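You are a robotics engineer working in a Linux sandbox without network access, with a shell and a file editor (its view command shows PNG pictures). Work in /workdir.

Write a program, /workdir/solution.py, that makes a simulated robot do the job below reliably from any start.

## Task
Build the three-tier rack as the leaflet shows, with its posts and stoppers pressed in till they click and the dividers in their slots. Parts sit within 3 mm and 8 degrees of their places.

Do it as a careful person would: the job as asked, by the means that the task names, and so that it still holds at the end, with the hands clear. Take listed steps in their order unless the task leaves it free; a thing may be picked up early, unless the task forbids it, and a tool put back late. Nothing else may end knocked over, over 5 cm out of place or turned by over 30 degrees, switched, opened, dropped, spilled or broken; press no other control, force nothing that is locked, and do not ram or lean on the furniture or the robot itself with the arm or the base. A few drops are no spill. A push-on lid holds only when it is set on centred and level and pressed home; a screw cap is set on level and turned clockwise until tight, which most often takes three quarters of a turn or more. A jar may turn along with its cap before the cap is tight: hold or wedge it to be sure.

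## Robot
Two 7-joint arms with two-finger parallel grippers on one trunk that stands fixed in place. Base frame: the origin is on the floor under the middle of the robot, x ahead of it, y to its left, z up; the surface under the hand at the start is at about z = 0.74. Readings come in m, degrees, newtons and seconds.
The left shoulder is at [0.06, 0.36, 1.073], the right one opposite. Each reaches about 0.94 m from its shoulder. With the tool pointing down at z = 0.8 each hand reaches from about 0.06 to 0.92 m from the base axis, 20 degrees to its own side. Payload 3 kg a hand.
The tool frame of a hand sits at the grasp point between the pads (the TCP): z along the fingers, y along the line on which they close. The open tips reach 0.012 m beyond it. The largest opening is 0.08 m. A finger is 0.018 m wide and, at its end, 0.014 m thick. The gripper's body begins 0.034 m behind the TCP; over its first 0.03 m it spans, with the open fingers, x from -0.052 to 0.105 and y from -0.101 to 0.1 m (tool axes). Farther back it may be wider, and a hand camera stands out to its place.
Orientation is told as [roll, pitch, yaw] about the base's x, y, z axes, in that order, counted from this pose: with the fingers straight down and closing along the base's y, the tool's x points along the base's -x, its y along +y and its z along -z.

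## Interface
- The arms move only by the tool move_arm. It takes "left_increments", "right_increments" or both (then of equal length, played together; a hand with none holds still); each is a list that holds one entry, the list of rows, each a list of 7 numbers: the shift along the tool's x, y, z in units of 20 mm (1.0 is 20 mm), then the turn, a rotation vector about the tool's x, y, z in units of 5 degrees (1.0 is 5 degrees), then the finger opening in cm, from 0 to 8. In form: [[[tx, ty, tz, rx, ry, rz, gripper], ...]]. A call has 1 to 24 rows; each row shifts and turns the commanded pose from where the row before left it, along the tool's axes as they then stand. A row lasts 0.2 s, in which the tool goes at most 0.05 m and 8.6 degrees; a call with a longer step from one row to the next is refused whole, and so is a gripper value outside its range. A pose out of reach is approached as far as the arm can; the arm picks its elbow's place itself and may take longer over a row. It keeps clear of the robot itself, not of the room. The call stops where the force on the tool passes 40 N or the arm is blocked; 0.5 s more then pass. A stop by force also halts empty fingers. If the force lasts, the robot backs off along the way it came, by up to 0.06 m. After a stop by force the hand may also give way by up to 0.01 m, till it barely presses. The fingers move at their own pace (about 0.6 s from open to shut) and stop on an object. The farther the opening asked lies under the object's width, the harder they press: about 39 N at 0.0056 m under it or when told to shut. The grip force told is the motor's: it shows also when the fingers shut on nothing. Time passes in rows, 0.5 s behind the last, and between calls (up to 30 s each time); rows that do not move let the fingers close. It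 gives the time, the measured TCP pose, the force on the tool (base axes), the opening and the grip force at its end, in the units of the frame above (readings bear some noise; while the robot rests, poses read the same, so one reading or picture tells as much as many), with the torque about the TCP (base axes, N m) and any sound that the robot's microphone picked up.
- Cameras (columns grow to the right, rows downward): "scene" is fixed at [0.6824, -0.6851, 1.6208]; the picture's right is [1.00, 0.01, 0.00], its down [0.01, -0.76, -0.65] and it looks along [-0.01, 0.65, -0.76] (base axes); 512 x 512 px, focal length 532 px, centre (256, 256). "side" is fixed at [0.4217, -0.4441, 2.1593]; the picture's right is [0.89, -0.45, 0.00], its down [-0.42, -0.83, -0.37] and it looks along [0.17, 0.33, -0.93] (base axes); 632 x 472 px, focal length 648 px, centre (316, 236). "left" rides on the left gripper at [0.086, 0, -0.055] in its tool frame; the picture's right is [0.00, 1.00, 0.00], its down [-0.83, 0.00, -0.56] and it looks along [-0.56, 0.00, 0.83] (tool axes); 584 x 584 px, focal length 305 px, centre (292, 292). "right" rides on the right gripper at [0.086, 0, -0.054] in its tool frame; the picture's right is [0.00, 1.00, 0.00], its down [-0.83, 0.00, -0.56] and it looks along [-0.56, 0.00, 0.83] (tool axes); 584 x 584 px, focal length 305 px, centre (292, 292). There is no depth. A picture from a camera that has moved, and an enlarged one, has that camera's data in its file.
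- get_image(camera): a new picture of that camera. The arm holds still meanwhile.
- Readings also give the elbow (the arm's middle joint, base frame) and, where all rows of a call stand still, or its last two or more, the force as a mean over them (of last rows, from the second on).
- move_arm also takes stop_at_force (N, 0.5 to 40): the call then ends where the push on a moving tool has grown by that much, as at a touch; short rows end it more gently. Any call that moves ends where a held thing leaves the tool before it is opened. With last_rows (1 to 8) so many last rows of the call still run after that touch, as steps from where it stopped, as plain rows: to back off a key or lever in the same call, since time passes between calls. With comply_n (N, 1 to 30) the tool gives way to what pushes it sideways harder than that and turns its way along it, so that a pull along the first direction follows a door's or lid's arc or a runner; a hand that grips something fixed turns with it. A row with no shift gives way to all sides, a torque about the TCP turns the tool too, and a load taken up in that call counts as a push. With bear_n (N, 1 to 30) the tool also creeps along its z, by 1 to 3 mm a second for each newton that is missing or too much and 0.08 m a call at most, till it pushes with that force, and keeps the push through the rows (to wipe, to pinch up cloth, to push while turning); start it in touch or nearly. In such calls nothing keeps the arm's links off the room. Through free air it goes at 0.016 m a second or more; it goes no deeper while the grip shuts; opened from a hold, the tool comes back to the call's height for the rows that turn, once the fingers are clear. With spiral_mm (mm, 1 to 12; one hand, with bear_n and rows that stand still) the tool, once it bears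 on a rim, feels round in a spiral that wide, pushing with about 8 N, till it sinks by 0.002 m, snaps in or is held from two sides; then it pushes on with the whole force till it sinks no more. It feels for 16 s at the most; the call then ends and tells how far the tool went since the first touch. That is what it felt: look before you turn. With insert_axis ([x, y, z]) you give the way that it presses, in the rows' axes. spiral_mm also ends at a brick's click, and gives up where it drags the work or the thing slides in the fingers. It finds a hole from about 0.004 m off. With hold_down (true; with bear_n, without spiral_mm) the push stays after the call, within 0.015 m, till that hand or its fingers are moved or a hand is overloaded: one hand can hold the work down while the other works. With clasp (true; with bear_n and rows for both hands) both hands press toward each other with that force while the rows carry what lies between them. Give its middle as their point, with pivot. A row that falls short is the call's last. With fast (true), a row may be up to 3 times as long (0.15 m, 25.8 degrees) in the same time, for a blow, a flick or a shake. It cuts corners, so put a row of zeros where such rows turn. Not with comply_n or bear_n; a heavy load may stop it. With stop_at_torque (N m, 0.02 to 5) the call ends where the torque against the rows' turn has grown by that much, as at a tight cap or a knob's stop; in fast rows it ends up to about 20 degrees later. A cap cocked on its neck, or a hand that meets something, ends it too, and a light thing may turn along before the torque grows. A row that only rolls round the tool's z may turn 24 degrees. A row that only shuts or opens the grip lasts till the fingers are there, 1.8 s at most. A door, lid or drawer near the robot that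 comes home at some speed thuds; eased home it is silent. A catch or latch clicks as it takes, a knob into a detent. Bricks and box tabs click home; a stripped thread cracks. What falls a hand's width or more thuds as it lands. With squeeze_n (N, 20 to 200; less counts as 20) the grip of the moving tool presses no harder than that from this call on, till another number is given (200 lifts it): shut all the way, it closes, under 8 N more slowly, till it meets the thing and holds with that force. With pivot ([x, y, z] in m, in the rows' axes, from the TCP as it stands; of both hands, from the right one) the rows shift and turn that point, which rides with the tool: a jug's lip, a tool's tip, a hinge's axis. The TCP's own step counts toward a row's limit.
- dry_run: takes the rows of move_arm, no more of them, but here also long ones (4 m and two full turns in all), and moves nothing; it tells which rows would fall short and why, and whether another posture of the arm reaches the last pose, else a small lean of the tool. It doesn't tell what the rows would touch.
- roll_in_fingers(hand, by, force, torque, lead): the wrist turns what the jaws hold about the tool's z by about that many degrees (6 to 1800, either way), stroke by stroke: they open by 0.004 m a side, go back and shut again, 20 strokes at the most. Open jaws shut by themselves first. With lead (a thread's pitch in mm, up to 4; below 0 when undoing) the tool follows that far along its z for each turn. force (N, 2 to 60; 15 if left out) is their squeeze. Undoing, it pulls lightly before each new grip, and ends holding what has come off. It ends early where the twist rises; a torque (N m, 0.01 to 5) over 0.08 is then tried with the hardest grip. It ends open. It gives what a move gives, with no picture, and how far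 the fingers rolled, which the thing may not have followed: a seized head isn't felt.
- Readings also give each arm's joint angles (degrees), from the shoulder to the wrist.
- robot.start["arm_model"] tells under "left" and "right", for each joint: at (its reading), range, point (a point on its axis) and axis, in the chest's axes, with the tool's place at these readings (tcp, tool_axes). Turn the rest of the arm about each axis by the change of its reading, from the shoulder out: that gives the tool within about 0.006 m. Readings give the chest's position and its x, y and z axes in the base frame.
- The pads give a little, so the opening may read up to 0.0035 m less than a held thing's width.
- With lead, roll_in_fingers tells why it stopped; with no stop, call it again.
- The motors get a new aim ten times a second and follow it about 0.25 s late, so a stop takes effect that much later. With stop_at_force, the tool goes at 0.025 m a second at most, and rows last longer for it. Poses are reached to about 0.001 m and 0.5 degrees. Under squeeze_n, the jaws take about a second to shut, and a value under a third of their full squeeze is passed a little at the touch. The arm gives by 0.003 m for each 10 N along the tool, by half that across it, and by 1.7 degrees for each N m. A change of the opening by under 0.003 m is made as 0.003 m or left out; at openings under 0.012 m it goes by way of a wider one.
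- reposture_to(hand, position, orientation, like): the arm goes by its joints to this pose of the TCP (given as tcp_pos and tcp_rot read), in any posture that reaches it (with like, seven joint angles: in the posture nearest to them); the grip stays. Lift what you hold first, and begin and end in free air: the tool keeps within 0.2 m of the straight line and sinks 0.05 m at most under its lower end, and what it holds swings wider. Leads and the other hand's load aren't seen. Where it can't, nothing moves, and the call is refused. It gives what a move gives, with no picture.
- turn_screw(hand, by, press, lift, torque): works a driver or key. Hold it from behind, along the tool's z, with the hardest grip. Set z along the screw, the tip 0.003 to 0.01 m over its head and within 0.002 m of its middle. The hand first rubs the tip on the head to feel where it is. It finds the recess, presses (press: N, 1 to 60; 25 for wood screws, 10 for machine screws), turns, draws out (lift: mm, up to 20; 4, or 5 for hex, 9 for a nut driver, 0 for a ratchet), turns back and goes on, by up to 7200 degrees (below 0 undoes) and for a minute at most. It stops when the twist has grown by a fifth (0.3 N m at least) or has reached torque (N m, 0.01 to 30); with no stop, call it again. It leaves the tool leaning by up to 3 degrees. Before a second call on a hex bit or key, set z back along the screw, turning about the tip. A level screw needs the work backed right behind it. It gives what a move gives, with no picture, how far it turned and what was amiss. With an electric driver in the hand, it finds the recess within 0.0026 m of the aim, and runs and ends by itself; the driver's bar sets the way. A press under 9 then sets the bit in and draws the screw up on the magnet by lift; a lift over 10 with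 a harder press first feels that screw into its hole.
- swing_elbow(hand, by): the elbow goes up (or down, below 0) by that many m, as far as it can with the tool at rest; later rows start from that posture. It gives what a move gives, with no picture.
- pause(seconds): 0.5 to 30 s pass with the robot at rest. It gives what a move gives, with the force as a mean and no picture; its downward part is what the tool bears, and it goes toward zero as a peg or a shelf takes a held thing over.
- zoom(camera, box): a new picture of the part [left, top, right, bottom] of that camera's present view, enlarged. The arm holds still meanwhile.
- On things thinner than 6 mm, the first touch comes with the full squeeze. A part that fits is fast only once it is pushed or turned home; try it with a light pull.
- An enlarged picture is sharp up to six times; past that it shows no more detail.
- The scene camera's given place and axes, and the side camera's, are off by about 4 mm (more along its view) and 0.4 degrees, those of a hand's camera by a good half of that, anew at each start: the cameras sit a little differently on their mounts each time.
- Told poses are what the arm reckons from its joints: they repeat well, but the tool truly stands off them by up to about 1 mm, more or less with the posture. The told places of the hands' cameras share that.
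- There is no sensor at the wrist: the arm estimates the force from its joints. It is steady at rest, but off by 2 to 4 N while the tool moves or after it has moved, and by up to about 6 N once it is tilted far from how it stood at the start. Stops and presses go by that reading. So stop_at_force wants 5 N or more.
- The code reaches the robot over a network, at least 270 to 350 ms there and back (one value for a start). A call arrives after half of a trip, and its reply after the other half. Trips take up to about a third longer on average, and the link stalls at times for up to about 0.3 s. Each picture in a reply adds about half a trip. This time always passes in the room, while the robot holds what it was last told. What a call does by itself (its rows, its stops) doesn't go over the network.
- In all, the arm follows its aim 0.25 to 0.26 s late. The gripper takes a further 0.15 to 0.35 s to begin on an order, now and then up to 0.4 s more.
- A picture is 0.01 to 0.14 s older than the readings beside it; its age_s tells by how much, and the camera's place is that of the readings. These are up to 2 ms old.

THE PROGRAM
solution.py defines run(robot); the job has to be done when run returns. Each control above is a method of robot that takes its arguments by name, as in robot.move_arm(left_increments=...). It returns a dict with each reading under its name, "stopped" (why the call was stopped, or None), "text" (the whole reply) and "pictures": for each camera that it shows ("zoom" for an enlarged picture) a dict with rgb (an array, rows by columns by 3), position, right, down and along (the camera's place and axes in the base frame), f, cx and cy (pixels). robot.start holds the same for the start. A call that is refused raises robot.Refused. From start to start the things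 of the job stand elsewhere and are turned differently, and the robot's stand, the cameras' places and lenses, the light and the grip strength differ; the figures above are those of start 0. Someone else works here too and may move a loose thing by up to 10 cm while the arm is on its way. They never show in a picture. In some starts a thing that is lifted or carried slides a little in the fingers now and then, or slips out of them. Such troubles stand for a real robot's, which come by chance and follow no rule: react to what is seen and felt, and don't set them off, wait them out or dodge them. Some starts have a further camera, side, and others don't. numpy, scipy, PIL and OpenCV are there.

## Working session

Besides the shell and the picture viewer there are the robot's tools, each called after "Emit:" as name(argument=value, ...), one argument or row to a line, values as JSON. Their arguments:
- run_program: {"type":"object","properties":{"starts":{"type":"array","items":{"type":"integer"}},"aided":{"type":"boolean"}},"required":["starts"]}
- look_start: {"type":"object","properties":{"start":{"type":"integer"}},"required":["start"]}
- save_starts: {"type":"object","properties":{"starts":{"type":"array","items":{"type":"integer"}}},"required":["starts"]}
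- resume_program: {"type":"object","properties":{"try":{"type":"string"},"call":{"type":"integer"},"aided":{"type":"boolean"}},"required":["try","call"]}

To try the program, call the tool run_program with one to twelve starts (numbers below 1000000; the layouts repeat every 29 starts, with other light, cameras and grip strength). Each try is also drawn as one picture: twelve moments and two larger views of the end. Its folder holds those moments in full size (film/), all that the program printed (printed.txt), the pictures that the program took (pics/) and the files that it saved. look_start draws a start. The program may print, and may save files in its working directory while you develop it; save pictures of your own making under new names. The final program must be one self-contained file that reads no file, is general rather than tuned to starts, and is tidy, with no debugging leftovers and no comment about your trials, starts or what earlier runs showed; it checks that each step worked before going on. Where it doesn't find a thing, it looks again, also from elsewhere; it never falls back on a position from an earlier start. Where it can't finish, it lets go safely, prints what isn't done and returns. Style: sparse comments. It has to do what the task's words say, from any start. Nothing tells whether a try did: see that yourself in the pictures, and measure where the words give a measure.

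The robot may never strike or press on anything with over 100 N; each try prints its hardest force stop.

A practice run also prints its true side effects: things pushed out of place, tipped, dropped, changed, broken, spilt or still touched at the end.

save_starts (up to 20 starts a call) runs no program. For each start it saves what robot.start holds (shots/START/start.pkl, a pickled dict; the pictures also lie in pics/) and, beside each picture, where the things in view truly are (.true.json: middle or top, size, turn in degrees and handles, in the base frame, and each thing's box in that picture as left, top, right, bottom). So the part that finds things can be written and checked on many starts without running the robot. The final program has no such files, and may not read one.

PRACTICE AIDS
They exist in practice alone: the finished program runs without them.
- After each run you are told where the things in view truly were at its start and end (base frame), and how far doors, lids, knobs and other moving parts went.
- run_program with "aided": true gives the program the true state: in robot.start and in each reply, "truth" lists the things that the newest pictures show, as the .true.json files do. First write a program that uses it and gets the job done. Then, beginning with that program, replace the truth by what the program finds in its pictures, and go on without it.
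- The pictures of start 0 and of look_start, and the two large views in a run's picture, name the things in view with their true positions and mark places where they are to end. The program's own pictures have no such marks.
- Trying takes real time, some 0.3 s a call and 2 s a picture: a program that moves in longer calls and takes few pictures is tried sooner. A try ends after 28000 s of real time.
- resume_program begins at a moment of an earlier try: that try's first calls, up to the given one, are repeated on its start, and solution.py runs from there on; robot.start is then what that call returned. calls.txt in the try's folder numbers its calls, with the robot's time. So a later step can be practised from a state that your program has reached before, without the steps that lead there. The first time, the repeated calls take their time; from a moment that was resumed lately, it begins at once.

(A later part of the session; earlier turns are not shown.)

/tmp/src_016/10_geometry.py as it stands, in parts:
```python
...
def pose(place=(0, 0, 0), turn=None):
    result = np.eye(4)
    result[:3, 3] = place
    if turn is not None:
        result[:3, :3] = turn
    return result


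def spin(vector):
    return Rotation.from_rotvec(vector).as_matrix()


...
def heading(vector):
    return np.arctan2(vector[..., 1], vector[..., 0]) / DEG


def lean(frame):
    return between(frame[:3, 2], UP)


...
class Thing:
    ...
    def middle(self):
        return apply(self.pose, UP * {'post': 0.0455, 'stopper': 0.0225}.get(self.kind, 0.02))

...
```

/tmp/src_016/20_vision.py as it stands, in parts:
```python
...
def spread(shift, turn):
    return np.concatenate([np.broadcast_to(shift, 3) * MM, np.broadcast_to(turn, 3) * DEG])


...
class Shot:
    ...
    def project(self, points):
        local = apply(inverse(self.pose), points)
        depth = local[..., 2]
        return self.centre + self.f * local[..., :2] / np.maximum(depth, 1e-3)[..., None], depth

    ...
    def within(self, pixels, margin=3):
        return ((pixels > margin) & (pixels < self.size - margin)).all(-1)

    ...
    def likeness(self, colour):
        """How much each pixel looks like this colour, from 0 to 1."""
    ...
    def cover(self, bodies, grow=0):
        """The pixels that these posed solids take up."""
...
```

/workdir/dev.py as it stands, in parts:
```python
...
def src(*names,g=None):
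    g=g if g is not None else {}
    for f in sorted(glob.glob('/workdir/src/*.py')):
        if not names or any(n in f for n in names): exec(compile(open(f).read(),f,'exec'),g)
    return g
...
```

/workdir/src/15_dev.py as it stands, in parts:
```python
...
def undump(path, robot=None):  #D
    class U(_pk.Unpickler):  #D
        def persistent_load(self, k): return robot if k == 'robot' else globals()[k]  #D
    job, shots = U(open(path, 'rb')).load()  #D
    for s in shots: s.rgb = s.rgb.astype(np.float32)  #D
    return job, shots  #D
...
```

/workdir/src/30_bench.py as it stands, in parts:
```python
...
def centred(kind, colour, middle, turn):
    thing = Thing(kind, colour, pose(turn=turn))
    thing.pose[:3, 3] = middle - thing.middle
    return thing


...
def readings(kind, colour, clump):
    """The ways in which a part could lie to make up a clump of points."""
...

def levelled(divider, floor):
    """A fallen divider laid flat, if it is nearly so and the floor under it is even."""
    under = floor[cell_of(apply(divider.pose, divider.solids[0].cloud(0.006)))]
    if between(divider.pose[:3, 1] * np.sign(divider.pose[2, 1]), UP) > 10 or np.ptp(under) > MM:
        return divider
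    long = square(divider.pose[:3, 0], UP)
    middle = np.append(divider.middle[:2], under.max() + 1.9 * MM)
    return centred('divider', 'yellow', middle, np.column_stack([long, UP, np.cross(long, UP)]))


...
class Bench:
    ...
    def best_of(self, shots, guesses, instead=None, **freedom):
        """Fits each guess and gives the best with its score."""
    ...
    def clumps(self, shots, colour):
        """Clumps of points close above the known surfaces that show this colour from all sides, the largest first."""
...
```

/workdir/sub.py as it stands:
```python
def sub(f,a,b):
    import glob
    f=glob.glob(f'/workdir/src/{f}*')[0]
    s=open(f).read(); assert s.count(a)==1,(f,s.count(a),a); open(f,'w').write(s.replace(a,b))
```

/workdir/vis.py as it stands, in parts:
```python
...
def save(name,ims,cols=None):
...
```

```bash
cd /workdir && sed -n 401,730p src/60_job*
```

```text
        """Whether the pictures show a part on its seat."""
        tier, seat, middle = thing.tray, thing.pose, thing.middle
        groups = [Loose([thing], seat, spread(3, 3)), Loose([tier], tier.pose, spread(0, 0))]
        drifts = {shot: spread(3, 0.3) for shot in shots}
        seen, share = fit(shots, self.bench.scene, groups, (9, 5, 3, 2), drifts, faint=True)[thing]
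        note('   seated', thing, seen, round(share, 2), twist(inverse(seat) @ thing.pose))  #D
        note_picture(f'done_{thing.kind}', shots, [thing, tier], self.bench.scene, True)  #D
        shift, turn = np.linalg.norm(thing.middle - middle), Rotation.from_matrix(thing.pose[:3, :3] @ seat[:3, :3].T)
        thing.pose = seat
        return seen > 10 and share > 0.4 and shift < 2.6 * MM and turn.magnitude() < 2.7 * DEG


class Job(Worker):
    """Decides what goes where and when."""

    site = None

    def effort(self, frame):
        """How hard the sockets of a base standing here are to reach, infinite unless all are over the board."""
        sockets = apply(frame, [seat[:3, 3] for seat in PEGS])[:, :2]
        if lean(frame) > 2 or frame[2, 3] > BOARD + 4 * MM or any(self.bench.ground(x, y) != BOARD for x, y in sockets):
            return np.inf
        reach = np.min([np.linalg.norm(sockets - arm.shoulder[:2], axis=1) for arm in self.arms], axis=0)
        return ((np.maximum(reach - 0.76, 0) / 0.08) ** 2).sum()

    def covered(self, frame, size=(0.135, 0.105)):
        return [stopper for stopper in self.bench.loose('stopper')
                if (np.abs(apply(inverse(frame), stopper.middle)[:2]) < size).all()]

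    def toil(self, stopper, room=None):
        """How hard a stopper is to take."""
        plan = self.choose([stopper], seizes, None, room)
        return plan.cost if plan else np.inf

    def places(self, room, xs, ys, yaws):
        """Those of these places on the board where the base has room, each with its effort."""
        for x, y, yaw in itertools.product(xs, ys, yaws):
            frame = self.bench.kit.pose @ flat(x, y, 0, yaw)
            outline = apply(frame, CLOUDS['tray']) * (1, 1, 0) + UP * BOARD
            if room.sunk(room.snug, outline) < MM and np.isfinite(self.effort(frame)):
                yield self.effort(frame) + (room.sunk(room.wide, outline) > 0.02), frame

    def choose_site(self):
        """Where the rack is within reach and clear of the stoppers that cannot be taken yet."""
        bench = self.bench
        base, stoppers = bench.tray(TRAYS[0]), bench.loose('stopper')
        room = Room(bench, [thing for thing in bench.things if thing not in bench.stack(base) + stoppers])
        stuck = {stopper: 2 if np.isfinite(self.toil(stopper, self.room(base))) else 8
                 for stopper in stoppers if np.isinf(self.toil(stopper))}
        sites = [(effort + 1.5 + 0.7 * len(self.covered(frame)), frame)
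                 for effort, frame in self.places(room, (0.1125, 0.125, 0.14, 0.16), np.arange(-8, 9, 2) / 100, [90])]
        best = np.inf, base.pose
        for cost, frame in sorted(sites + [(self.effort(base.pose), base.pose)], key=lambda site: site[0]):
            if cost < best[0]:
                cost += 3 * abs(apply(inverse(bench.kit.pose), frame[:3, 3])[1])
                cost += sum(worth for stopper, worth in stuck.items()
                            if np.isinf(self.toil(stopper, self.finished(frame, [stopper]))))
                best = min(best, (cost, frame), key=lambda site: site[0])
        note('site', round(self.effort(base.pose), 2), list(stuck.values()), round(best[0], 2), best[1][:2, 3])  #D
        return best[1]

    def finished(self, site, parts):
        """The room as it will be when only these parts are left to fit."""
        top = site @ flat(0, 0, 2 * TIER)
        rack = [Thing('tray', '', top)] + [Thing('divider', '', top @ seat) for seat in SEATS['divider']]
        return Room(self.bench, rack + parts)

    def spots(self, thing, later):
        """Level places where a small part may lie from now on, the roomiest first."""
        top, kit = np.maximum(self.room(thing).top, later.top), self.bench.kit.pose
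        size = 0.02 if thing.kind == 'stopper' else 0.04
        even = (cv2.dilate(top, disc(size + 0.008)) - top < MM) & (top - cv2.erode(top, disc(0.7 * size)) < MM)
        even &= ((top < BOARD + MM) | (np.abs(top - HOLDER) < MM)) & (cv2.erode(self.bench.bare, disc(0.014)) > 0)
        grid = np.array(list(itertools.product(np.arange(-0.06, 0.23, 0.005), np.arange(-0.35, 0.355, 0.005), [0])))
        holes = POST_HOLES + STOPPER_HOLES + [(x + along, y) for x, y in DIVIDER_HOLES for along in np.arange(-6, 7) / 100]
        solid = np.linalg.norm(grid[:, None, :2] - np.array(holes), axis=2).min(1) > 0.021
        spots = apply(kit, grid[solid])
        spots[:, 2] = top[cell_of(spots)]
        spots = spots[even[cell_of(spots)]]
        around = sum(cv2.blur(top, (size, size)) for size in (41, 161))[cell_of(spots)] - 1.5 * spots[:, 2]
        chosen = []
        for spot in spots[np.argsort(around + 0.1 * spots[:, 0])]:
            if all(np.linalg.norm(spot - other) > 0.06 for other in chosen):
                chosen.append(spot)
        return [spot + UP * (RADIUS.get(thing.kind, 0) + MM) for spot in chosen[:14]]

    def relay(self, things, sockets, later, below=np.inf):
        """Lays one of these round parts where it goes better to one of the sockets, if that can be done."""
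        kind, goals = things[0].kind, []
        if self.choose(things, seizes, None) is None:
            return False
        for spot, bearing in itertools.product(self.spots(things[0], later), range(-20, 340, 90)):
            ghost = [lying(kind, spot, bearing)]
            onward = self.choose(ghost, grips, sockets, later, later)
            cost = min(onward.cost, 7) if onward else 8 if self.choose(ghost, seizes, None, later) else np.inf
            goals += [(lying(kind, spot, bearing + turn).pose, 2 * cost + abs(turn) / 60)
                      for turn in (-30, 0, 30) if cost < below]
        goals += [(pose(4 * MM * UP) @ goal, cost + 3) for goal, cost in goals]
        plan = self.choose(things, seizes, goals) if goals else None
        note('relay', kind, len(goals), sorted(round(float(c) / 2, 1) for _, c in goals[1::3])[:8], plan and round(plan.cost, 1))  #D
        if plan:
            self.lay(self.pick(plan), goals)
        return plan is not None

    def work_free(self, thing):
        """Drags a part that no grip fits toward where there is more room."""
        room, cloud = self.room(thing), apply(thing.pose, CLOUDS[thing.kind])
        level, around = cv2.erode(room.top, disc(0.003)), cv2.blur(room.top, (101, 101))
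        inside = cv2.erode(self.bench.bare, disc(0.04))
        moves = []
        for bearing in range(0, 360, 15):
            for reach in range(1, 16):
                shift = flat(0, 0, 0, bearing)[:3, 0] * reach / 100
                if room.sunk(level, cloud + shift) > max(room.sunk(level, cloud), 0) + 2 * MM:
                    break
                ghost = Thing(thing.kind, thing.colour, pose(shift) @ thing.pose)
                if reach in (2, 4, 7, 11, 15) and inside[cell_of(ghost.middle)]:
                    gain = around[cell_of(thing.middle)] - around[cell_of(ghost.middle)]
                    uneven = np.ptp(level[cell_of(cloud + shift)]) > 3 * MM
                    moves.append((min(self.toil(ghost, room) + 3 * uneven, 9) + reach / 10 - 60 * gain, shift))
        note('work free', thing, len(moves), [(round(float(c), 1), mm(s)[:2]) for c, s in sorted(moves, key=lambda m: m[0])[:8]])  #D
        for cost, shift in sorted(moves, key=lambda move: move[0])[:12]:
            (_, press), arm = min(((dragged(arm, thing, shift, room), arm) for arm in self.arms), key=lambda way: way[0][0])
            if press is not None and cost < 9:
                note('   drag', arm.side, st(press), mm(shift))  #D
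                return self.drag(arm, thing, press, shift)

    def clear_stoppers(self):
        """Moves away the stoppers that the rack would make hard to take. Gives those that have to go but cannot."""
        stoppers, stuck = self.bench.loose('stopper'), []
        sockets = [goal for seat in PEGS for goal in alike('stopper', self.site @ flat(0, 0, 2 * TIER) @ seat)]
        for stopper in stoppers:
            later = self.toil(stopper, self.finished(self.site, stoppers))
            needed = (np.isinf(later) or self.off_site() and stopper in self.covered(self.site)
                      or any(stopper in self.covered(tray.pose, (0.09, 0.06)) for tray in self.bench.loose('tray')))
            if needed or later > 2.5 and self.toil(stopper) < later - 1:
                others = [other for other in stoppers if other is not stopper]
                if not self.relay([stopper], sockets, self.finished(self.site, others)) and needed:
                    stuck.append(stopper)
        return stuck

    def off_site(self):
        shift = inverse(self.site) @ self.bench.tray(TRAYS[0]).pose
        return np.linalg.norm(shift[:3, 3]) > 0.008 or abs(wrap(heading(shift[:3, 0]), 180)) > 4

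    def move_base(self, goals):
        plan = self.choose([self.bench.tray(TRAYS[0])], grips, goals) if goals else None
        if plan:
            self.lay(self.pick(plan), goals)
        return plan is not None

    def make_way(self, stopper):
        """Sets the base aside if it is what keeps the hands from a stopper."""
        bench = self.bench
        base, goals = bench.tray(TRAYS[0]), []
        if np.isfinite(self.toil(stopper)) or np.isinf(self.toil(stopper, self.room(base))):
            return False
        places = self.places(self.room(base), np.arange(0.1, 0.21, 0.0125), np.arange(-12, 13, 2) / 100, (0, 45, 90, 135))
        places = [(2 + effort / 10, frame) for effort, frame in places] + [(0, self.site)] * (not self.covered(self.site))
        others = [thing for thing in bench.things if thing not in bench.stack(base)]
        for cost, frame in places:
            cost += self.toil(stopper, Room(bench, others + [Thing('tray', '', frame)]))
            goals += alike('tray', frame, cost) if np.isfinite(cost) else []
        note('make way', len(places), len(goals))  #D
        return self.move_base(goals)

    def set_base(self):
        self.site = self.choose_site()
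        for _ in range(5):
            stuck = self.clear_stoppers()
            if not any(np.isfinite(self.toil(stopper)) or self.make_way(stopper) for stopper in stuck):
                break
        if self.off_site() and not self.covered(self.site):
            self.move_base(alike('tray', self.site))

    def open_seats(self, kind, tier):
        """The poses of the seats that are still empty, the farthest first."""
        seats = [tier.pose @ seat for seat in SEATS[kind]]
        filled = [part.pose[:3, 3] for part in self.bench.load(tier)]
        seats = [seat for seat in seats if all(np.linalg.norm(place - seat[:3, 3]) > 0.01 for place in filled)]
        return sorted(seats, key=lambda seat: -np.linalg.norm(seat[:3, 3] - self.left.shoulder))

    def fetch(self, kind, tier, goals):
        """Takes up a part in such a way that it can go to one of the goals."""
        things = self.bench.loose(kind)
        if kind == 'tray':
            things = [thing for thing in things if TRAYS.index(thing.colour) == TRAYS.index(tier.colour) + 1]
        if not things:
            self.search([])
            raise Trouble(f'a {kind} is not to be found')
        fallen = [thing for thing in things if not thing.upright and kind != 'tray']
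        for thing in fallen * 3:
            if self.choose(fallen, seizes, None):
                break
            self.work_free(thing)
        fallen *= kind != 'stopper'
        plan = self.choose(fallen, seizes, None) if kind == 'divider' else None
        if plan:
            return self.pick(plan)
        # The dividers next to the rack go first, as it will soon stand in their way.
        nearest = [min(things, key=self.bench.from_rack)] * (kind == 'divider')
        for group in (fallen, nearest, things):
            group = [thing for thing in group if thing.upright or kind != 'divider']
            for _ in range(4 * bool(group)):
                plan = self.choose(group, grips, goals)
                loose = [thing for thing in group if kind in RADIUS and not (plan and thing.upright)]
                if plan and (plan.cost < 4.5 or plan.thing.upright) or not loose:
                    break
                later = self.room(loose[0] if len(loose) == 1 else None)
                if not self.relay(loose, goals, later, plan.cost - 1 if plan else np.inf):
                    break
            else:
                plan = self.choose(group, grips, goals)
            if plan:
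                return self.pick(plan)
        raise Trouble(f'no {kind} can be brought to its place')

    def fill(self, kind, colour):
        """Fits one more part of a kind to the tier of this colour."""
        bench = self.bench
        base, tier = bench.tray(TRAYS[0]), bench.tray(colour)
        if tier is None or base is None:
            self.search([])
            raise Trouble(f'the {colour} tray is not to be found')
        arm = next((arm for arm in self.arms if arm.held), None)
        if not arm or arm.held is base or arm.held.kind != kind:
            if arm:
                self.put_back(arm)
            if not bench.load(base):
                self.set_base()
            self.site, arm = base.pose, None
            if kind != 'stopper':
                self.clear_stoppers()
        seats = self.open_seats(kind, tier)
        note('STEP', kind, colour, seats[0][:3, 3])  #D
        order = {'post': 10, 'divider': 2}.get(kind, 0)
        goals = [goal for k, seat in enumerate(seats) for goal in alike(kind, seat, order * k)]
        arm = arm or self.fetch(kind, tier, goals)
        if kind == 'divider' and arm.width > 0.02:
            arm = self.pass_over(arm, goals)
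        self.place(arm, goals, tier)

    def put_back(self, arm):
        """Sets the held part down where it came from, in its holder, or else on a free spot."""
        thing = arm.held
        goals = [(arm.origin, 0.0)]
        goals += [goal for hole in self.bench.free_holes(thing.kind) for goal in alike(thing.kind, hole, 2)]
        lowest = thing.middle[2] - apply(thing.pose, CLOUDS[thing.kind])[:, 2].min() - RADIUS.get(thing.kind, 0)
        goals += [(pose(spot + UP * lowest - thing.middle) @ thing.pose, 20) for spot in self.spots(thing, self.room())]
        self.lay(arm, goals)

    def recover(self, afresh):
        """Lifts the hands clear and finds what was dropped. Afresh, it also empties them and checks the table."""
        for arm in self.arms:
            if not arm.held and arm.opening < 0.01:
                arm.release(min(max(arm.clearance, arm.width + 0.012), 0.08))
            room = self.room()
            depth = room.sunk(room.wide, apply(arm.tool, hand_cloud(arm.opening, arm.held, arm.hold))) + LIFT
            if depth > 0:
                arm.follow(paced([arm.stance, raised(arm.stance, min(depth, 0.04))], 0.01))
        for arm in self.arms:
            thing, arm.dropped = arm.dropped, None
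            if thing:
                self.lose(thing)
            if arm.held and afresh:
                self.put_back(arm)
        if afresh and self.bench.kit:
            self.review()

    def persist(self, step, *arguments):
        for attempt in range(9):
            try:
                if attempt:
                    self.recover(attempt % 3 == 0)
                return step(*arguments)
            except (Trouble, ValueError) as trouble:
                reason = trouble
                print(f'Trying again, as {trouble}.')
                note('TROUBLE', trouble, '' if isinstance(trouble, Trouble) else __import__('traceback').format_exc())  #D
                dump(f'trouble{self.left.time:04.0f}', self)  #D
        raise GiveUp(reason)

    def unfinished(self):
        return [(kind, colour) for kind, colour in STEPS
                if self.bench.tray(colour) is None or self.open_seats(kind, self.bench.tray(colour))]

    def build(self):
        self.persist(self.survey)
        for _ in range(40):
            if not self.unfinished():
                return
            dump(f'job{self.left.time:04.0f}', self)  #D
            self.persist(self.fill, *self.unfinished()[0])
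        raise GiveUp('the parts do not stay in place')

    def withdraw(self):
        """Sets down whatever is still held, and takes the hands away."""
        for arm, attempt in itertools.product(self.arms, range(3)):
            try:
                if arm.held and attempt < 2:
                    self.put_back(arm)
                elif arm.held:
                    arm.lower(arm.stance[2] - TABLE, 7, 0.005)
                if arm.opening < 0.01:
                    arm.release(min(arm.width + 0.012, 0.08))
                self.park(arm)
            except Trouble as trouble:
                print(f'While clearing up, {trouble}.')


def run(robot):
    #F job = Job(robot)
    job = resumed(robot) or Job(robot)  #D
    try:
        job.build()
        print('The rack is built.')
    except GiveUp as reason:
        missing = ', '.join(f'a {kind} on the {colour} tray' for kind, colour in job.unfinished())
        print(f'The rack is not finished, as {reason}. Still missing: {missing}.')
        note('GIVEUP', reason)  #D
    job.withdraw()
```

```bash
cd /workdir && for f in runs/*/log.txt; do if ! grep -q SPOIL $f; then grep -H "slipped out" $f | cut -c1-150; fi; done; ls runs | tr '\n' ' '; cat t_drag.py; cat dev.py | head -50
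```

```text
runs/016_start62/log.txt:TROUBLE the yellow divider slipped out
runs/016_start75/log.txt:TROUBLE the white stopper slipped out
runs/016_start75/log.txt:TROUBLE the yellow divider slipped out
runs/016_start86/log.txt:TROUBLE the white stopper slipped out
003_start0 004_start23 005_start23 006_start23 007_start13 007_start17 007_start19 007_start21 007_start22 007_start23 007_start28 007_start4 008_start21 009_start13 009_start23 010_start13 010_start21 010_start23 011_start0 011_start13 011_start2 011_start23 011_start3 011_start5 012_start0 013_start29 013_start30 013_start31 013_start32 013_start34 013_start35 013_start36 013_start37 013_start38 013_start39 013_start40 013_start41 014_start43 014_start44 014_start45 014_start47 014_start49 014_start53 014_start54 014_start55 014_start56 015_start58 015_start59 015_start60 015_start75 015_start79 015_start80 016_start58 016_start59 016_start62 016_start75 016_start79 016_start86 017_start75 018_start91 018_start93 018_start94 018_start95 018_start96 018_start97 018_start98 018_start99 from dev import *
import time,sys
G=src(); globals().update(G)
job,shots=undump('runs/016_start75/search048_1.pkl')
import os; os.chdir('/tmp')
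G["NN"]=40
job.bench.bare=cv2.morphologyEx((job.bench.bare|(np.abs(job.bench.heights([])-BOARD)<MM)).astype(np.uint8),cv2.MORPH_CLOSE,disc(0.02))
job.bench.find_strays(shots)
t=job.bench.loose('divider')[0]; print(t.middle, lean(t.pose), job.toil(t))
G['Worker'].drag=lambda self,arm,thing,press,shift: print('DRAG',arm.side,st(press),shift)
t0=time.time(); job.work_free(t); print(time.time()-t0)
print(open('log.txt').read())
print([ (a.side, st(a.stance), a.time) for a in job.arms])
room=job.room(t)
for sh in ([0.15,0,0],[0.11,0,0],[0.145,0.039,0]):
  g=Thing('divider','yellow',pose(sh)@t.pose)
  for arm in job.arms:
    P,O,C=(np.array(v) for v in zip(*seizes(g))); P=arm.unwound(P); S=arm.strain(P,0.05)
    ok=np.isfinite(S)
    tips=room.sunk(room.firm,carried(P,finger_cloud(O,13)))<SLACK; body=room.sunk(room.snug,carried(P,BODY[::9]))<SLACK; fa=room.sunk(room.broad,arm.forearm(P))<-0.07
    print(sh,arm.side,len(P),ok.sum(),(ok&tips).sum(),(ok&body).sum(),(ok&fa).sum(),(ok&tips&body).sum(),(ok&tips&body&fa).sum())
import json,glob,pickle,numpy as np,cv2
from PIL import Image
from vis import load,save
def src(*names,g=None):
    g=g if g is not None else {}
    for f in sorted(glob.glob('/workdir/src/*.py')):
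        if not names or any(n in f for n in names): exec(compile(open(f).read(),f,'exec'),g)
    return g
def truth(s):
    th={}
    for f in glob.glob(f'/workdir/shots/{s%29}/pics/*.true.json'):
        for t in json.load(open(f))['things']: th[(t['name'],tuple(t['centre']))]=t
    return list(th.values())
def true_things(G,s):
    out=[]
    for t in truth(s):
        c=t['centre']; n=t['name']
        if 'tray' in n: out.append(G['Thing']('tray',n.split()[0],G['flat'](c[0],c[1],c[2]-.02,t['yaw'])))
        if 'divider' in n: out.append(G['Thing']('divider','yellow',G['flat'](c[0],c[1],c[2]-.02,t['yaw']+90)))
        if 'post' in n: out.append(G['Thing']('post','white',G['flat'](c[0],c[1],c[2]-.0455)))
    return out
def mount(G,s,side):
    d=pickle.load(open(f'/workdir/shots/{s%29}/start.pkl','rb'))
    from scipy.spatial.transform import Rotation as Ro
    T=G['pose'](d[side+'_tcp_pos'],Ro.from_euler('xyz',d[side+'_tcp_rot'],degrees=True).as_matrix()@G['DOWN'])
    return G['inverse'](T)@G['camera_pose'](d['pictures'][side])
def survey_shots(G,s):
    eyes={k:G['Eye']() for k in('left','right')}; shots=[]
    for f in sorted(glob.glob(f'/workdir/runs/007_start{s}/pics/*.png')):
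        if '/000_' in f: continue
        side='left' if 'left' in f else 'right'; p=load(f)
        T=G['camera_pose'](p)@G['inverse'](mount(G,s,side))
        sh=G['Shot'](p,eyes[side],[(T,G['fingers'](0.08)+G['PALM'][:1])]); sh.name=f.split('/')[-1]; shots.append(sh)
    return eyes,shots
def overlay(sh,things,scene,span=None,scale=1):
    im=cv2.resize(np.clip(sh.rgb,0,255).astype(np.uint8),None,fx=scale,fy=scale,interpolation=cv2.INTER_CUBIC)
    for t in things:
        P,px,n=sh.outline(t,scene)
        if span: _,_,off,gr=sh.edges(t,scene,span)
        for i,q in enumerate(px):
            c=(0,255,0) if not span or np.isfinite(off[i]) else (255,0,0)
            cv2.circle(im,tuple(int(round((v*scale-.5)*8)) for v in q),6,c,-1,cv2.LINE_AA,3)
    return im
```

```bash
cd /workdir && for f in runs/016_start62 runs/016_start75 runs/016_start86; do echo == $f; grep -B7 "slipped out" $f/log.txt | cut -c1-230; done; ls runs/018_start98 | head -80 | tr '\n' ' '
```

```text
== runs/016_start62
   grip (0.6178 -0.2930 0.7814 0.6 -0.0 0.0) 0.020 cost 0.43
      t243 r (0.6190 -0.2943 0.8231 0.6 0.3 0.0) err [0.3, -0.4, -0.1] [0.1, 0.2, -0.0] F [1.3, 0.9, 1.2] w 0.0202 q [12, 26, -5, 124, 5, 30, 2]   
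      t244 r (0.6181 -0.2939 0.8229 0.6 0.3 0.0) err [0.3, -0.9, -0.5] [-0.0, 0.3, -0.0] F [1.7, 0.5, 0.7] w 0.0202 q [12, 26, -5, 124, 5, 30, 3]   
      t245 r (0.6180 -0.2933 0.8138 0.6 0.3 0.0) err [0.2, -0.3, -0.6] [-0.0, 0.3, -0.0] F [-0.1, 1.2, 1.3] w 0.0202 q [12, 27, -5, 124, 5, 29, 2]   
      t247 r (0.6186 -0.2930 0.7816 0.6 -0.2 0.2) err [0.8, -0.0, 0.2] [-0.0, -0.2, 0.2] F [0.1, 0.3, 2.6] w 0.0202 q [12, 32, -5, 123, 5, 26, 3] {'stop_at_force': 10}  
      t249 r (0.6184 -0.2931 0.7812 0.6 -0.2 0.2) err [0.3, -0.1, -0.3] [-0.0, -0.1, 0.1] F [0.3, 0.7, 2.3] w 0.004 q [12, 32, -5, 123, 5, 26, 3]   
      t251 r (0.6181 -0.2931 0.8110 0.6 -0.2 0.2) err [-0.1, -0.1, -0.4] [-0.0, -0.1, 0.1] F [1.1, -0.4, -0.5] w 0.0 q [12, 27, -5, 124, 4, 29, 3]   
TROUBLE the yellow divider slipped out
== runs/016_start75
      t186 l (0.8594 0.0333 0.8085 -161.4 0.0 37.9) err [0.4, 0.0, 0.4] [-0.1, 0.0, -0.1] F [0.0, 0.6, 0.1] w 0.046 q [25, 74, 0, 48, -43, 38, -106] elbow  
      t187 l (0.8590 0.0334 0.7995 -161.3 0.0 37.8) err [0.0, 0.1, 0.3] [0.1, 0.0, -0.2] F [-1.5, 0.9, 1.0] w 0.046 q [25, 75, 0, 46, -43, 38, -106]   
      t189 l (0.8589 0.0337 0.7666 -161.3 0.0 37.8) err [-0.1, 0.4, 0.4] [0.1, 0.0, -0.2] F [-0.3, -0.4, 0.1] w 0.046 q [25, 81, 0, 39, -42, 38, -107] {'stop_at_force': 10}  
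      t192 l (0.8589 0.0337 0.7662 -161.4 0.0 37.8) err [-0.1, 0.3, -0.1] [-0.0, 0.0, -0.1] F [-0.2, -0.1, 0.0] w 0.033 q [25, 82, 0, 39, -42, 38, -107]   
      t193 l (0.8589 0.0335 0.7962 -161.4 0.0 37.9) err [-0.0, -0.0, -0.1] [-0.0, 0.0, 0.0] F [-0.9, 0.7, 0.9] w 0.033 q [25, 75, 0, 46, -43, 38, -106]   
   aim (0.5404 -0.1800 0.7617 70.0 -0.8 38.5) 13.1
      t198 l (0.7142 -0.0604 0.8219 -58.4 -0.3 -0.1) err [35.1, 26.6, -1.3] [-27.6, 0.2, -0.1] F [0.0, 0.3, 0.6] w 0.0086 q [29, 62, 6, 59, -5, 60, -24]  stopped in row 21 (left hand): the held thing left the tool; the commanded p
TROUBLE the white stopper slipped out
--
      t978 r (0.6358 -0.4031 0.7824 0.3 -0.3 -0.2) err [-0.0, -0.3, 0.8] [-0.2, -0.3, -0.2] F [-1.3, 0.3, 1.1] w 0.02 q [-4, 33, -1, 120, 0, 27, -5] {'stop_at_force': 10}  
      t980 r (0.6362 -0.4004 0.7831 0.6 0.2 -0.1) err [0.4, 2.5, 1.2] [0.2, 0.3, -0.0] F [-0.5, 5.5, 2.5] w 0.0035 q [-4, 33, 0, 120, 1, 27, -5]   
      t981 r (0.6362 -0.4033 0.8117 0.5 -0.1 -0.2) err [0.0, -2.9, -1.4] [-0.1, -0.3, -0.1] F [-1.6, -0.5, -1.7] w 0.0033 q [-4, 29, -1, 121, 0, 30, -5]   
   aim (0.6824 0.0197 0.9966 5.9 0.0 0.0) 0.2
      t986 l (0.5993 0.5700 1.1101 -0.2 0.1 0.0) err [-0.7, 0.0, 0.1] [-0.2, 0.1, 0.0] F [-0.9, -0.4, 0.7] w 0.0801 q [10, 4, -32, 108, 2, 68, -23]   
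      t988 l (0.5996 0.5704 1.1097 -0.3 0.2 -0.0) err [-0.2, 0.4, -0.3] [-0.2, 0.2, -0.0] F [-1.2, 0.4, -0.3] w 0.0801 q [-12, 4, -9, 108, 0, 68, -22] elbow  
      t991 r (0.6616 -0.1740 1.0302 3.3 -0.1 0.1) err [-20.8, -193.7, -22.4] [-2.6, -0.1, 0.1] F [-0.3, -0.9, -0.3] w 0.0 q [12, 16, 6, 103, -2, 61, 15]  stopped in row 13 (right hand): the held thing left the tool; the commanded 
TROUBLE the yellow divider slipped out
== runs/016_start86
      t118 l (0.6832 0.2053 0.7653 -78.8 0.0 29.8) err [0.6, -0.1, -0.0] [-0.0, 0.0, -0.2] F [1.1, 0.2, 1.1] w 0.04 q [29, 51, -10, 88, -20, 59, -45] {'stop_at_force': 10}  
      t119 l (0.6831 0.2052 0.7651 -78.8 -0.2 30.3) err [0.3, -0.2, -0.2] [-0.0, -0.2, 0.4] F [1.3, 0.3, 1.5] w 0.0328 q [29, 51, -11, 88, -20, 60, -45]   
      t121 l (0.6829 0.2055 0.7953 -78.8 -0.2 30.4) err [-0.0, 0.2, 0.0] [-0.0, -0.1, 0.3] F [1.0, 0.9, -0.9] w 0.0328 q [29, 48, -11, 89, -20, 62, -46]   
   aim (0.6571 -0.1393 0.7818 70.0 0.5 29.8) 7.5
      t126 r (0.5998 -0.5704 1.1101 0.2 0.0 0.0) err [-0.2, -0.4, 0.1] [0.2, 0.0, 0.0] F [-0.2, 0.0, 1.6] w 0.0801 q [-5, 4, -17, 108, 1, 68, -22]   
      t127 r (0.5998 -0.5705 1.1100 0.1 0.0 0.1) err [-0.1, -0.4, -0.0] [0.0, 0.0, 0.1] F [-1.9, -0.2, 0.6] w 0.0801 q [-17, 4, -5, 108, 0, 68, -22] elbow  
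      t131 l (0.6701 0.0379 0.8003 -6.4 0.2 -0.1) err [9.4, 128.9, -25.2] [-55.6, -0.2, -13.4] F [2.1, -0.3, -0.1] w 0.0 q [37, 46, -11, 92, 11, 43, 15]  stopped in row 15 (left hand): the held thing left the tool; the commanded p
TROUBLE the white stopper slipped out
calls.txt film film.png insp006.pkl insp009.pkl insp012.pkl insp014.pkl insp016.pkl insp018.pkl job0047.pkl job0179.pkl job0231.pkl job0293.pkl job0347.pkl job0396.pkl job0446.pkl log.txt pics printed.txt search003_1.pkl search019_1.pkl search020_2.pkl search021_3.pkl search022_4.pkl search023_5.pkl search024_6.pkl search025_1.pkl search026_2.pkl search027_3.pkl search028_4.pkl search029_5.pkl search030_1.pkl search031_2.pkl search032_3.pkl search033_4.pkl search034_5.pkl search036_1.pkl search037_2.pkl search038_3.pkl search039_4.pkl search040_5.pkl search041_1.pkl search042_2.pkl search043_3.pkl search044_4.pkl search045_5.pkl search046_1.pkl search047_2.pkl search048_3.pkl search049_4.pkl search050_5.pkl search051_1.pkl search052_2.pkl search053_3.pkl search054_4.pkl search055_5.pkl search057_1.pkl search058_2.pkl search059_3.pkl search060_4.pkl search061_5.pkl search062_1.pkl search063_2.pkl search064_3.pkl search065_4.pkl search066_5.pkl search067_1.pkl search068_2.pkl search069_3.pkl search070_4.pkl search071_5.pkl search072_1.pkl search073_2.pkl search074_3.pkl search075_4.pkl search076_5.pkl solution.py trouble0130.pkl trouble0471.pkl trouble0757.pkl 
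```

```bash
cd /workdir && grep -v '^      t' runs/018_start98/log.txt | sed -n '/SPOIL pink/,$p' | head -30 | cut -c1-200; python3 - <<'E'
from PIL import Image
import glob
fs=sorted(glob.glob('/workdir/runs/018_start98/v0*_search.jpg'))
print([f[-16:] for f in fs[:5]])
ims=[Image.open(f) for f in fs[1:3]]
W=Image.new('RGB',(1752,1168))
for i,im in enumerate(ims): W.paste(im,(0,584*i))
W.resize((1400,933)).save('/tmp/a.png')
E
```

```text
SPOIL pink tray
TROUBLE the pink tray slipped out 
search [ 0.79   -0.0099] {'tray': 1, 'post': 0, 'divider': 0, 'stopper': 0}
   stray tray 48363 [0.8015 0.0804 0.8125] [188.0, 292.0, 164.0] 0.09 [0.7962 0.0827 0.8238] lean 35
   picture v020_search
search [0.7962 0.0827] {'tray': 1, 'post': 0, 'divider': 0, 'stopper': 0}
   stray tray 52936 [0.8017 0.0676 0.8125] [196.0, 292.0, 164.0] 0.05 [0.8065 0.0865 0.8223] lean 49
   picture v021_search
search [0.6938 0.1854] {'tray': 1, 'post': 0, 'divider': 0, 'stopper': 0}
   stray tray 48842 [0.8014 0.059  0.8144] [192.0, 220.0, 164.0] 0.17 [0.7974 0.0637 0.8295] lean 16
   picture v022_search
search [ 0.6817 -0.3145] {'tray': 1, 'post': 0, 'divider': 0, 'stopper': 0}
   stray tray 46504 [0.7983 0.0632 0.8152] [192.0, 232.0, 164.0] 0.06 [0.8018 0.0632 0.8287] lean 2
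   picture v023_search
search [0.8737 0.1811] {'tray': 1, 'post': 0, 'divider': 0, 'stopper': 0}
   stray tray 45719 [0.7961 0.0614 0.8159] [184.0, 220.0, 164.0] 0.16 [0.7965 0.0661 0.8242] lean 15
   picture v024_search
search [ 0.8617 -0.3188] {'tray': 1, 'post': 0, 'divider': 0, 'stopper': 0}
   stray tray 44473 [0.7941 0.0632 0.8161] [184.0, 220.0, 164.0] 0.17 [0.7962 0.0664 0.8237] lean 16
   picture v025_search
STEP tray lavender [ 0.7834 -0.0664  0.8542]
search [0.6938 0.1854] {'tray': 1, 'post': 0, 'divider': 0, 'stopper': 0}
   stray tray 51142 [0.79   0.0643 0.8276] [212.0, 252.0, 164.0] 0.32 [0.7887 0.0692 0.8317] lean 11
   picture v026_search
search [0.7887 0.0692] {'tray': 1, 'post': 0, 'divider': 0, 'stopper': 0}
   stray tray 60096 [0.804  0.0464 0.8152] [216.0, 292.0, 168.0] 0.10 [0.8054 0.0303 0.8122] lean 3
   picture v027_search
search [ 0.6817 -0.3145] {'tray': 1, 'post': 0, 'divider': 0, 'stopper': 0}
   stray tray 53141 [0.8015 0.0547 0.8165] [208.0, 292.0, 168.0] 0.04 [0.8022 0.0487 0.8267] lean 8
   picture v028_search
['/v004_search.jpg', '/v020_search.jpg', '/v021_search.jpg', '/v022_search.jpg', '/v023_search.jpg']
```

View /tmp/a.png

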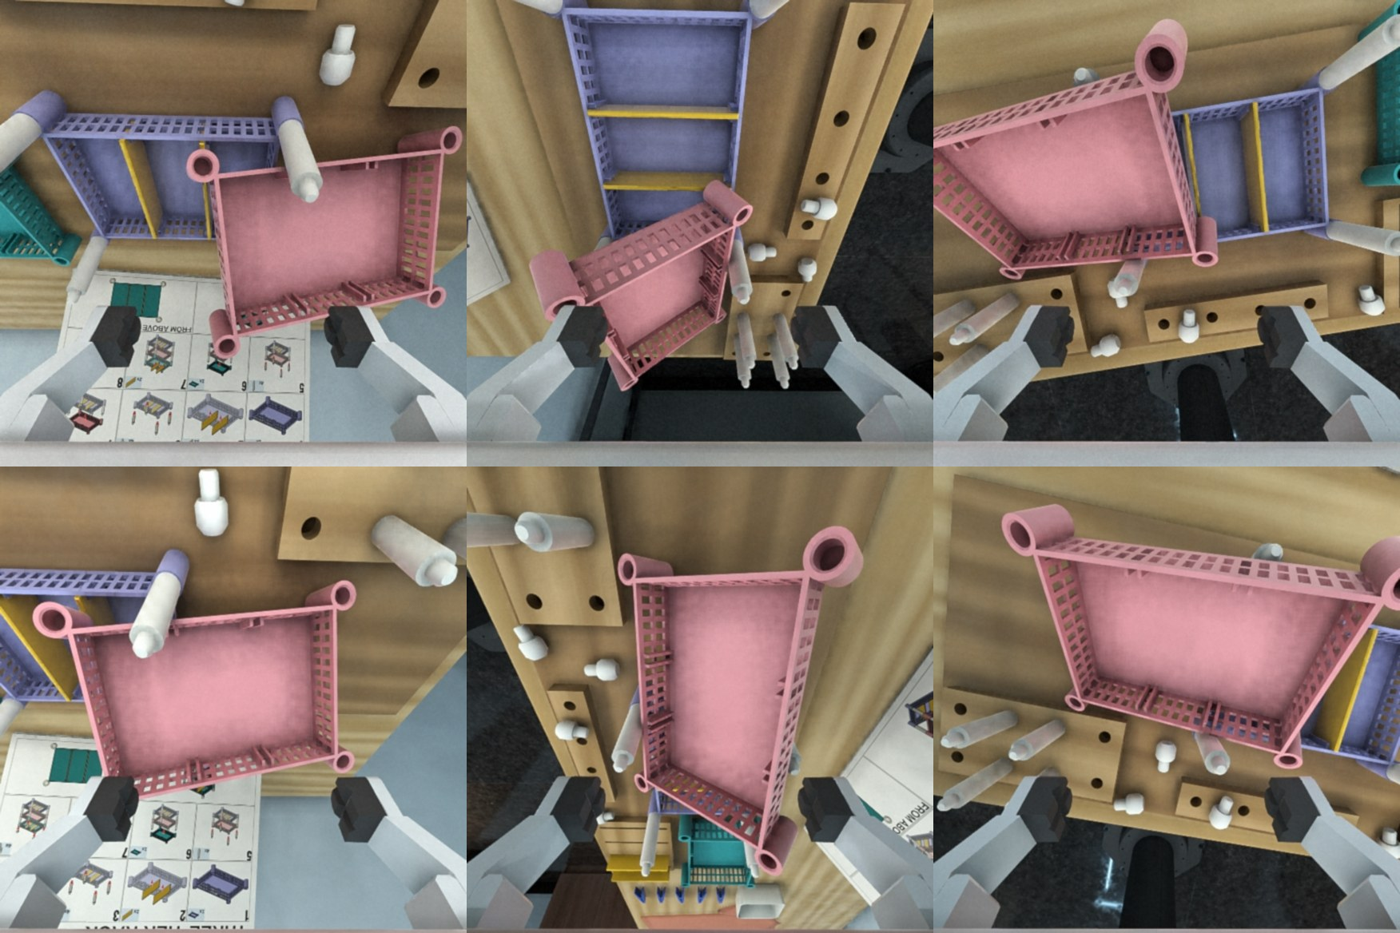

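```bash
cd /workdir && cp -r src /tmp/src_018 && python3 - <<'E'
from sub import sub
sub('30', '''def levelled(divider, floor):''', '''def shadowed(shots, scene, thing):
    """A tray or a divider, moved till its silhouettes cover the most of its colour and the least of any other."""
    half = np.array([0.098, 0.068, 0.02] if thing.kind == 'tray' else [0.06, 0.002, 0.02])
    corners = np.array(list(itertools.product((-1, 1), repeat=3))) * half
    first, second = np.array([(k, k | bit) for k in range(8) for bit in (1, 2, 4) if not k & bit]).T
    views = []
    for shot in shots:
        pixel, depth = shot.project(thing.middle)
        if shot.within(pixel) and 0.1 < depth < 0.5:
            blind = shot.cover(shot.hands + [(part.pose, part.solids) for part in scene if part.colour == thing.colour], 2)
            shown = cv2.morphologyEx(shot.likeness(thing.colour), cv2.MORPH_CLOSE, np.ones((7, 7), np.uint8))
            views.append((shot, np.cumsum(((2 * shown - 1) * (1 - blind))[::5], axis=1) * depth ** 2))
    random, mean, scatter = np.random.default_rng(0), np.zeros(6), np.diag(spread(15, 25) ** 2)
    for _ in range(25):
        twists = random.multivariate_normal(mean, scatter, 200)
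        points = corners @ (spin(twists[:, 3:]) @ thing.pose[:3, :3]).transpose(0, 2, 1) + twists[:, None, :3]
        score = np.zeros(len(twists))
        for shot, sums in views[-6:]:
            x, y = np.moveaxis(shot.project(points + thing.middle)[0][:, :, None], -1, 0)
            rows = np.arange(len(sums))
            part = (5 * rows + 0.5 - y[:, first]) / (y[:, second] - y[:, first] + 1e-9)
            cuts, inside = x[:, first] + part * (x[:, second] - x[:, first]), np.abs(part - 0.5) <= 0.5
            left, right = (np.clip(ends, 0, sums.shape[1] - 1).astype(int) for ends in (
                np.where(inside, cuts, np.inf).min(1), np.where(inside, cuts, -np.inf).max(1)))
            score += ((sums[rows, right] - sums[rows, left]) * inside.any(1)).sum(1)
        best = twists[np.argsort(-score)[:25]]
        mean, scatter = best.mean(0), 0.3 * scatter + 0.7 * (best - mean).T @ (best - mean) / len(best)
    turn = spin(mean[3:]) @ thing.pose[:3, :3]
    return centred(thing.kind, thing.colour, thing.middle + mean[:3], turn if turn[2, 2] > 0 else turn * (-1, 1, -1))


def levelled(divider, floor):''')
E
cat > t_tilt.py <<'E'
from dev import *
import time,sys,os
G=src(); globals().update(G)
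for path,kind,colour in [(p,*k) for p in sys.argv[3:] for k in [sys.argv[1:3]]]:
    job,shots=undump('/workdir/'+path)
    os.chdir('/tmp')
    b=job.bench
    for clump in b.clumps(shots,colour)[:1 if kind=='tray' else 3]:
        print(path,len(clump),clump.mean(0))
        for g in readings(kind,colour,clump):
            t0=time.time(); t=shadowed(shots,b.scene,g); dt=time.time()-t0
            m=t.middle.copy(); l=lean(t.pose)
            t,s=b.best_of(shots,[t],rise=6,tilt=5); t,s=b.best_of(shots,[t],rise=6,tilt=5)
            print('   ',m,round(l),'->',t.middle,round(lean(t.pose)),round(heading(t.pose[:3,0])),round(s,2),round(dt,1))
E
python3 t_tilt.py tray pink runs/018_start98/search019_1.pkl runs/018_start98/search020_2.pkl runs/018_start98/search021_3.pkl runs/018_start98/search025_1.pkl; ls runs/018_start96/search*.pkl | tr '\n' ' '
```

```text
runs/018_start98/search019_1.pkl 48387 [0.8015 0.0804 0.8125]
    [0.7892 0.075  0.8299] 38 -> [0.7892 0.0705 0.8334] 38 88 0.93 0.2
    [0.7892 0.075  0.8299] 38 -> [0.7892 0.0705 0.8334] 38 88 0.93 0.3
runs/018_start98/search020_2.pkl 55601 [0.8046 0.0467 0.8132]
    [0.7899 0.0703 0.8281] 38 -> [0.7894 0.0707 0.8338] 39 -92 0.94 0.3
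    [0.7899 0.0703 0.8281] 38 -> [0.7894 0.0707 0.8338] 39 -92 0.94 0.3
runs/018_start98/search021_3.pkl 51603 [0.7907 0.0639 0.827 ]
    [0.7927 0.0667 0.8254] 36 -> [0.7892 0.0706 0.8336] 39 -92 0.85 0.2
    [0.7928 0.0667 0.8253] 36 -> [0.7892 0.0706 0.8336] 39 -92 0.85 0.2
runs/018_start98/search025_1.pkl 51151 [0.79   0.0643 0.8276]
    [0.7934 0.0668 0.825 ] 37 -> [0.7891 0.0708 0.8336] 39 -92 0.84 0.2
    [0.7934 0.0667 0.8251] 37 -> [0.7891 0.0708 0.8336] 39 -92 0.84 0.2
runs/018_start96/search001_1.pkl runs/018_start96/search003_1.pkl runs/018_start96/search005_1.pkl runs/018_start96/search007_1.pkl runs/018_start96/search008_2.pkl runs/018_start96/search011_1.pkl 
```

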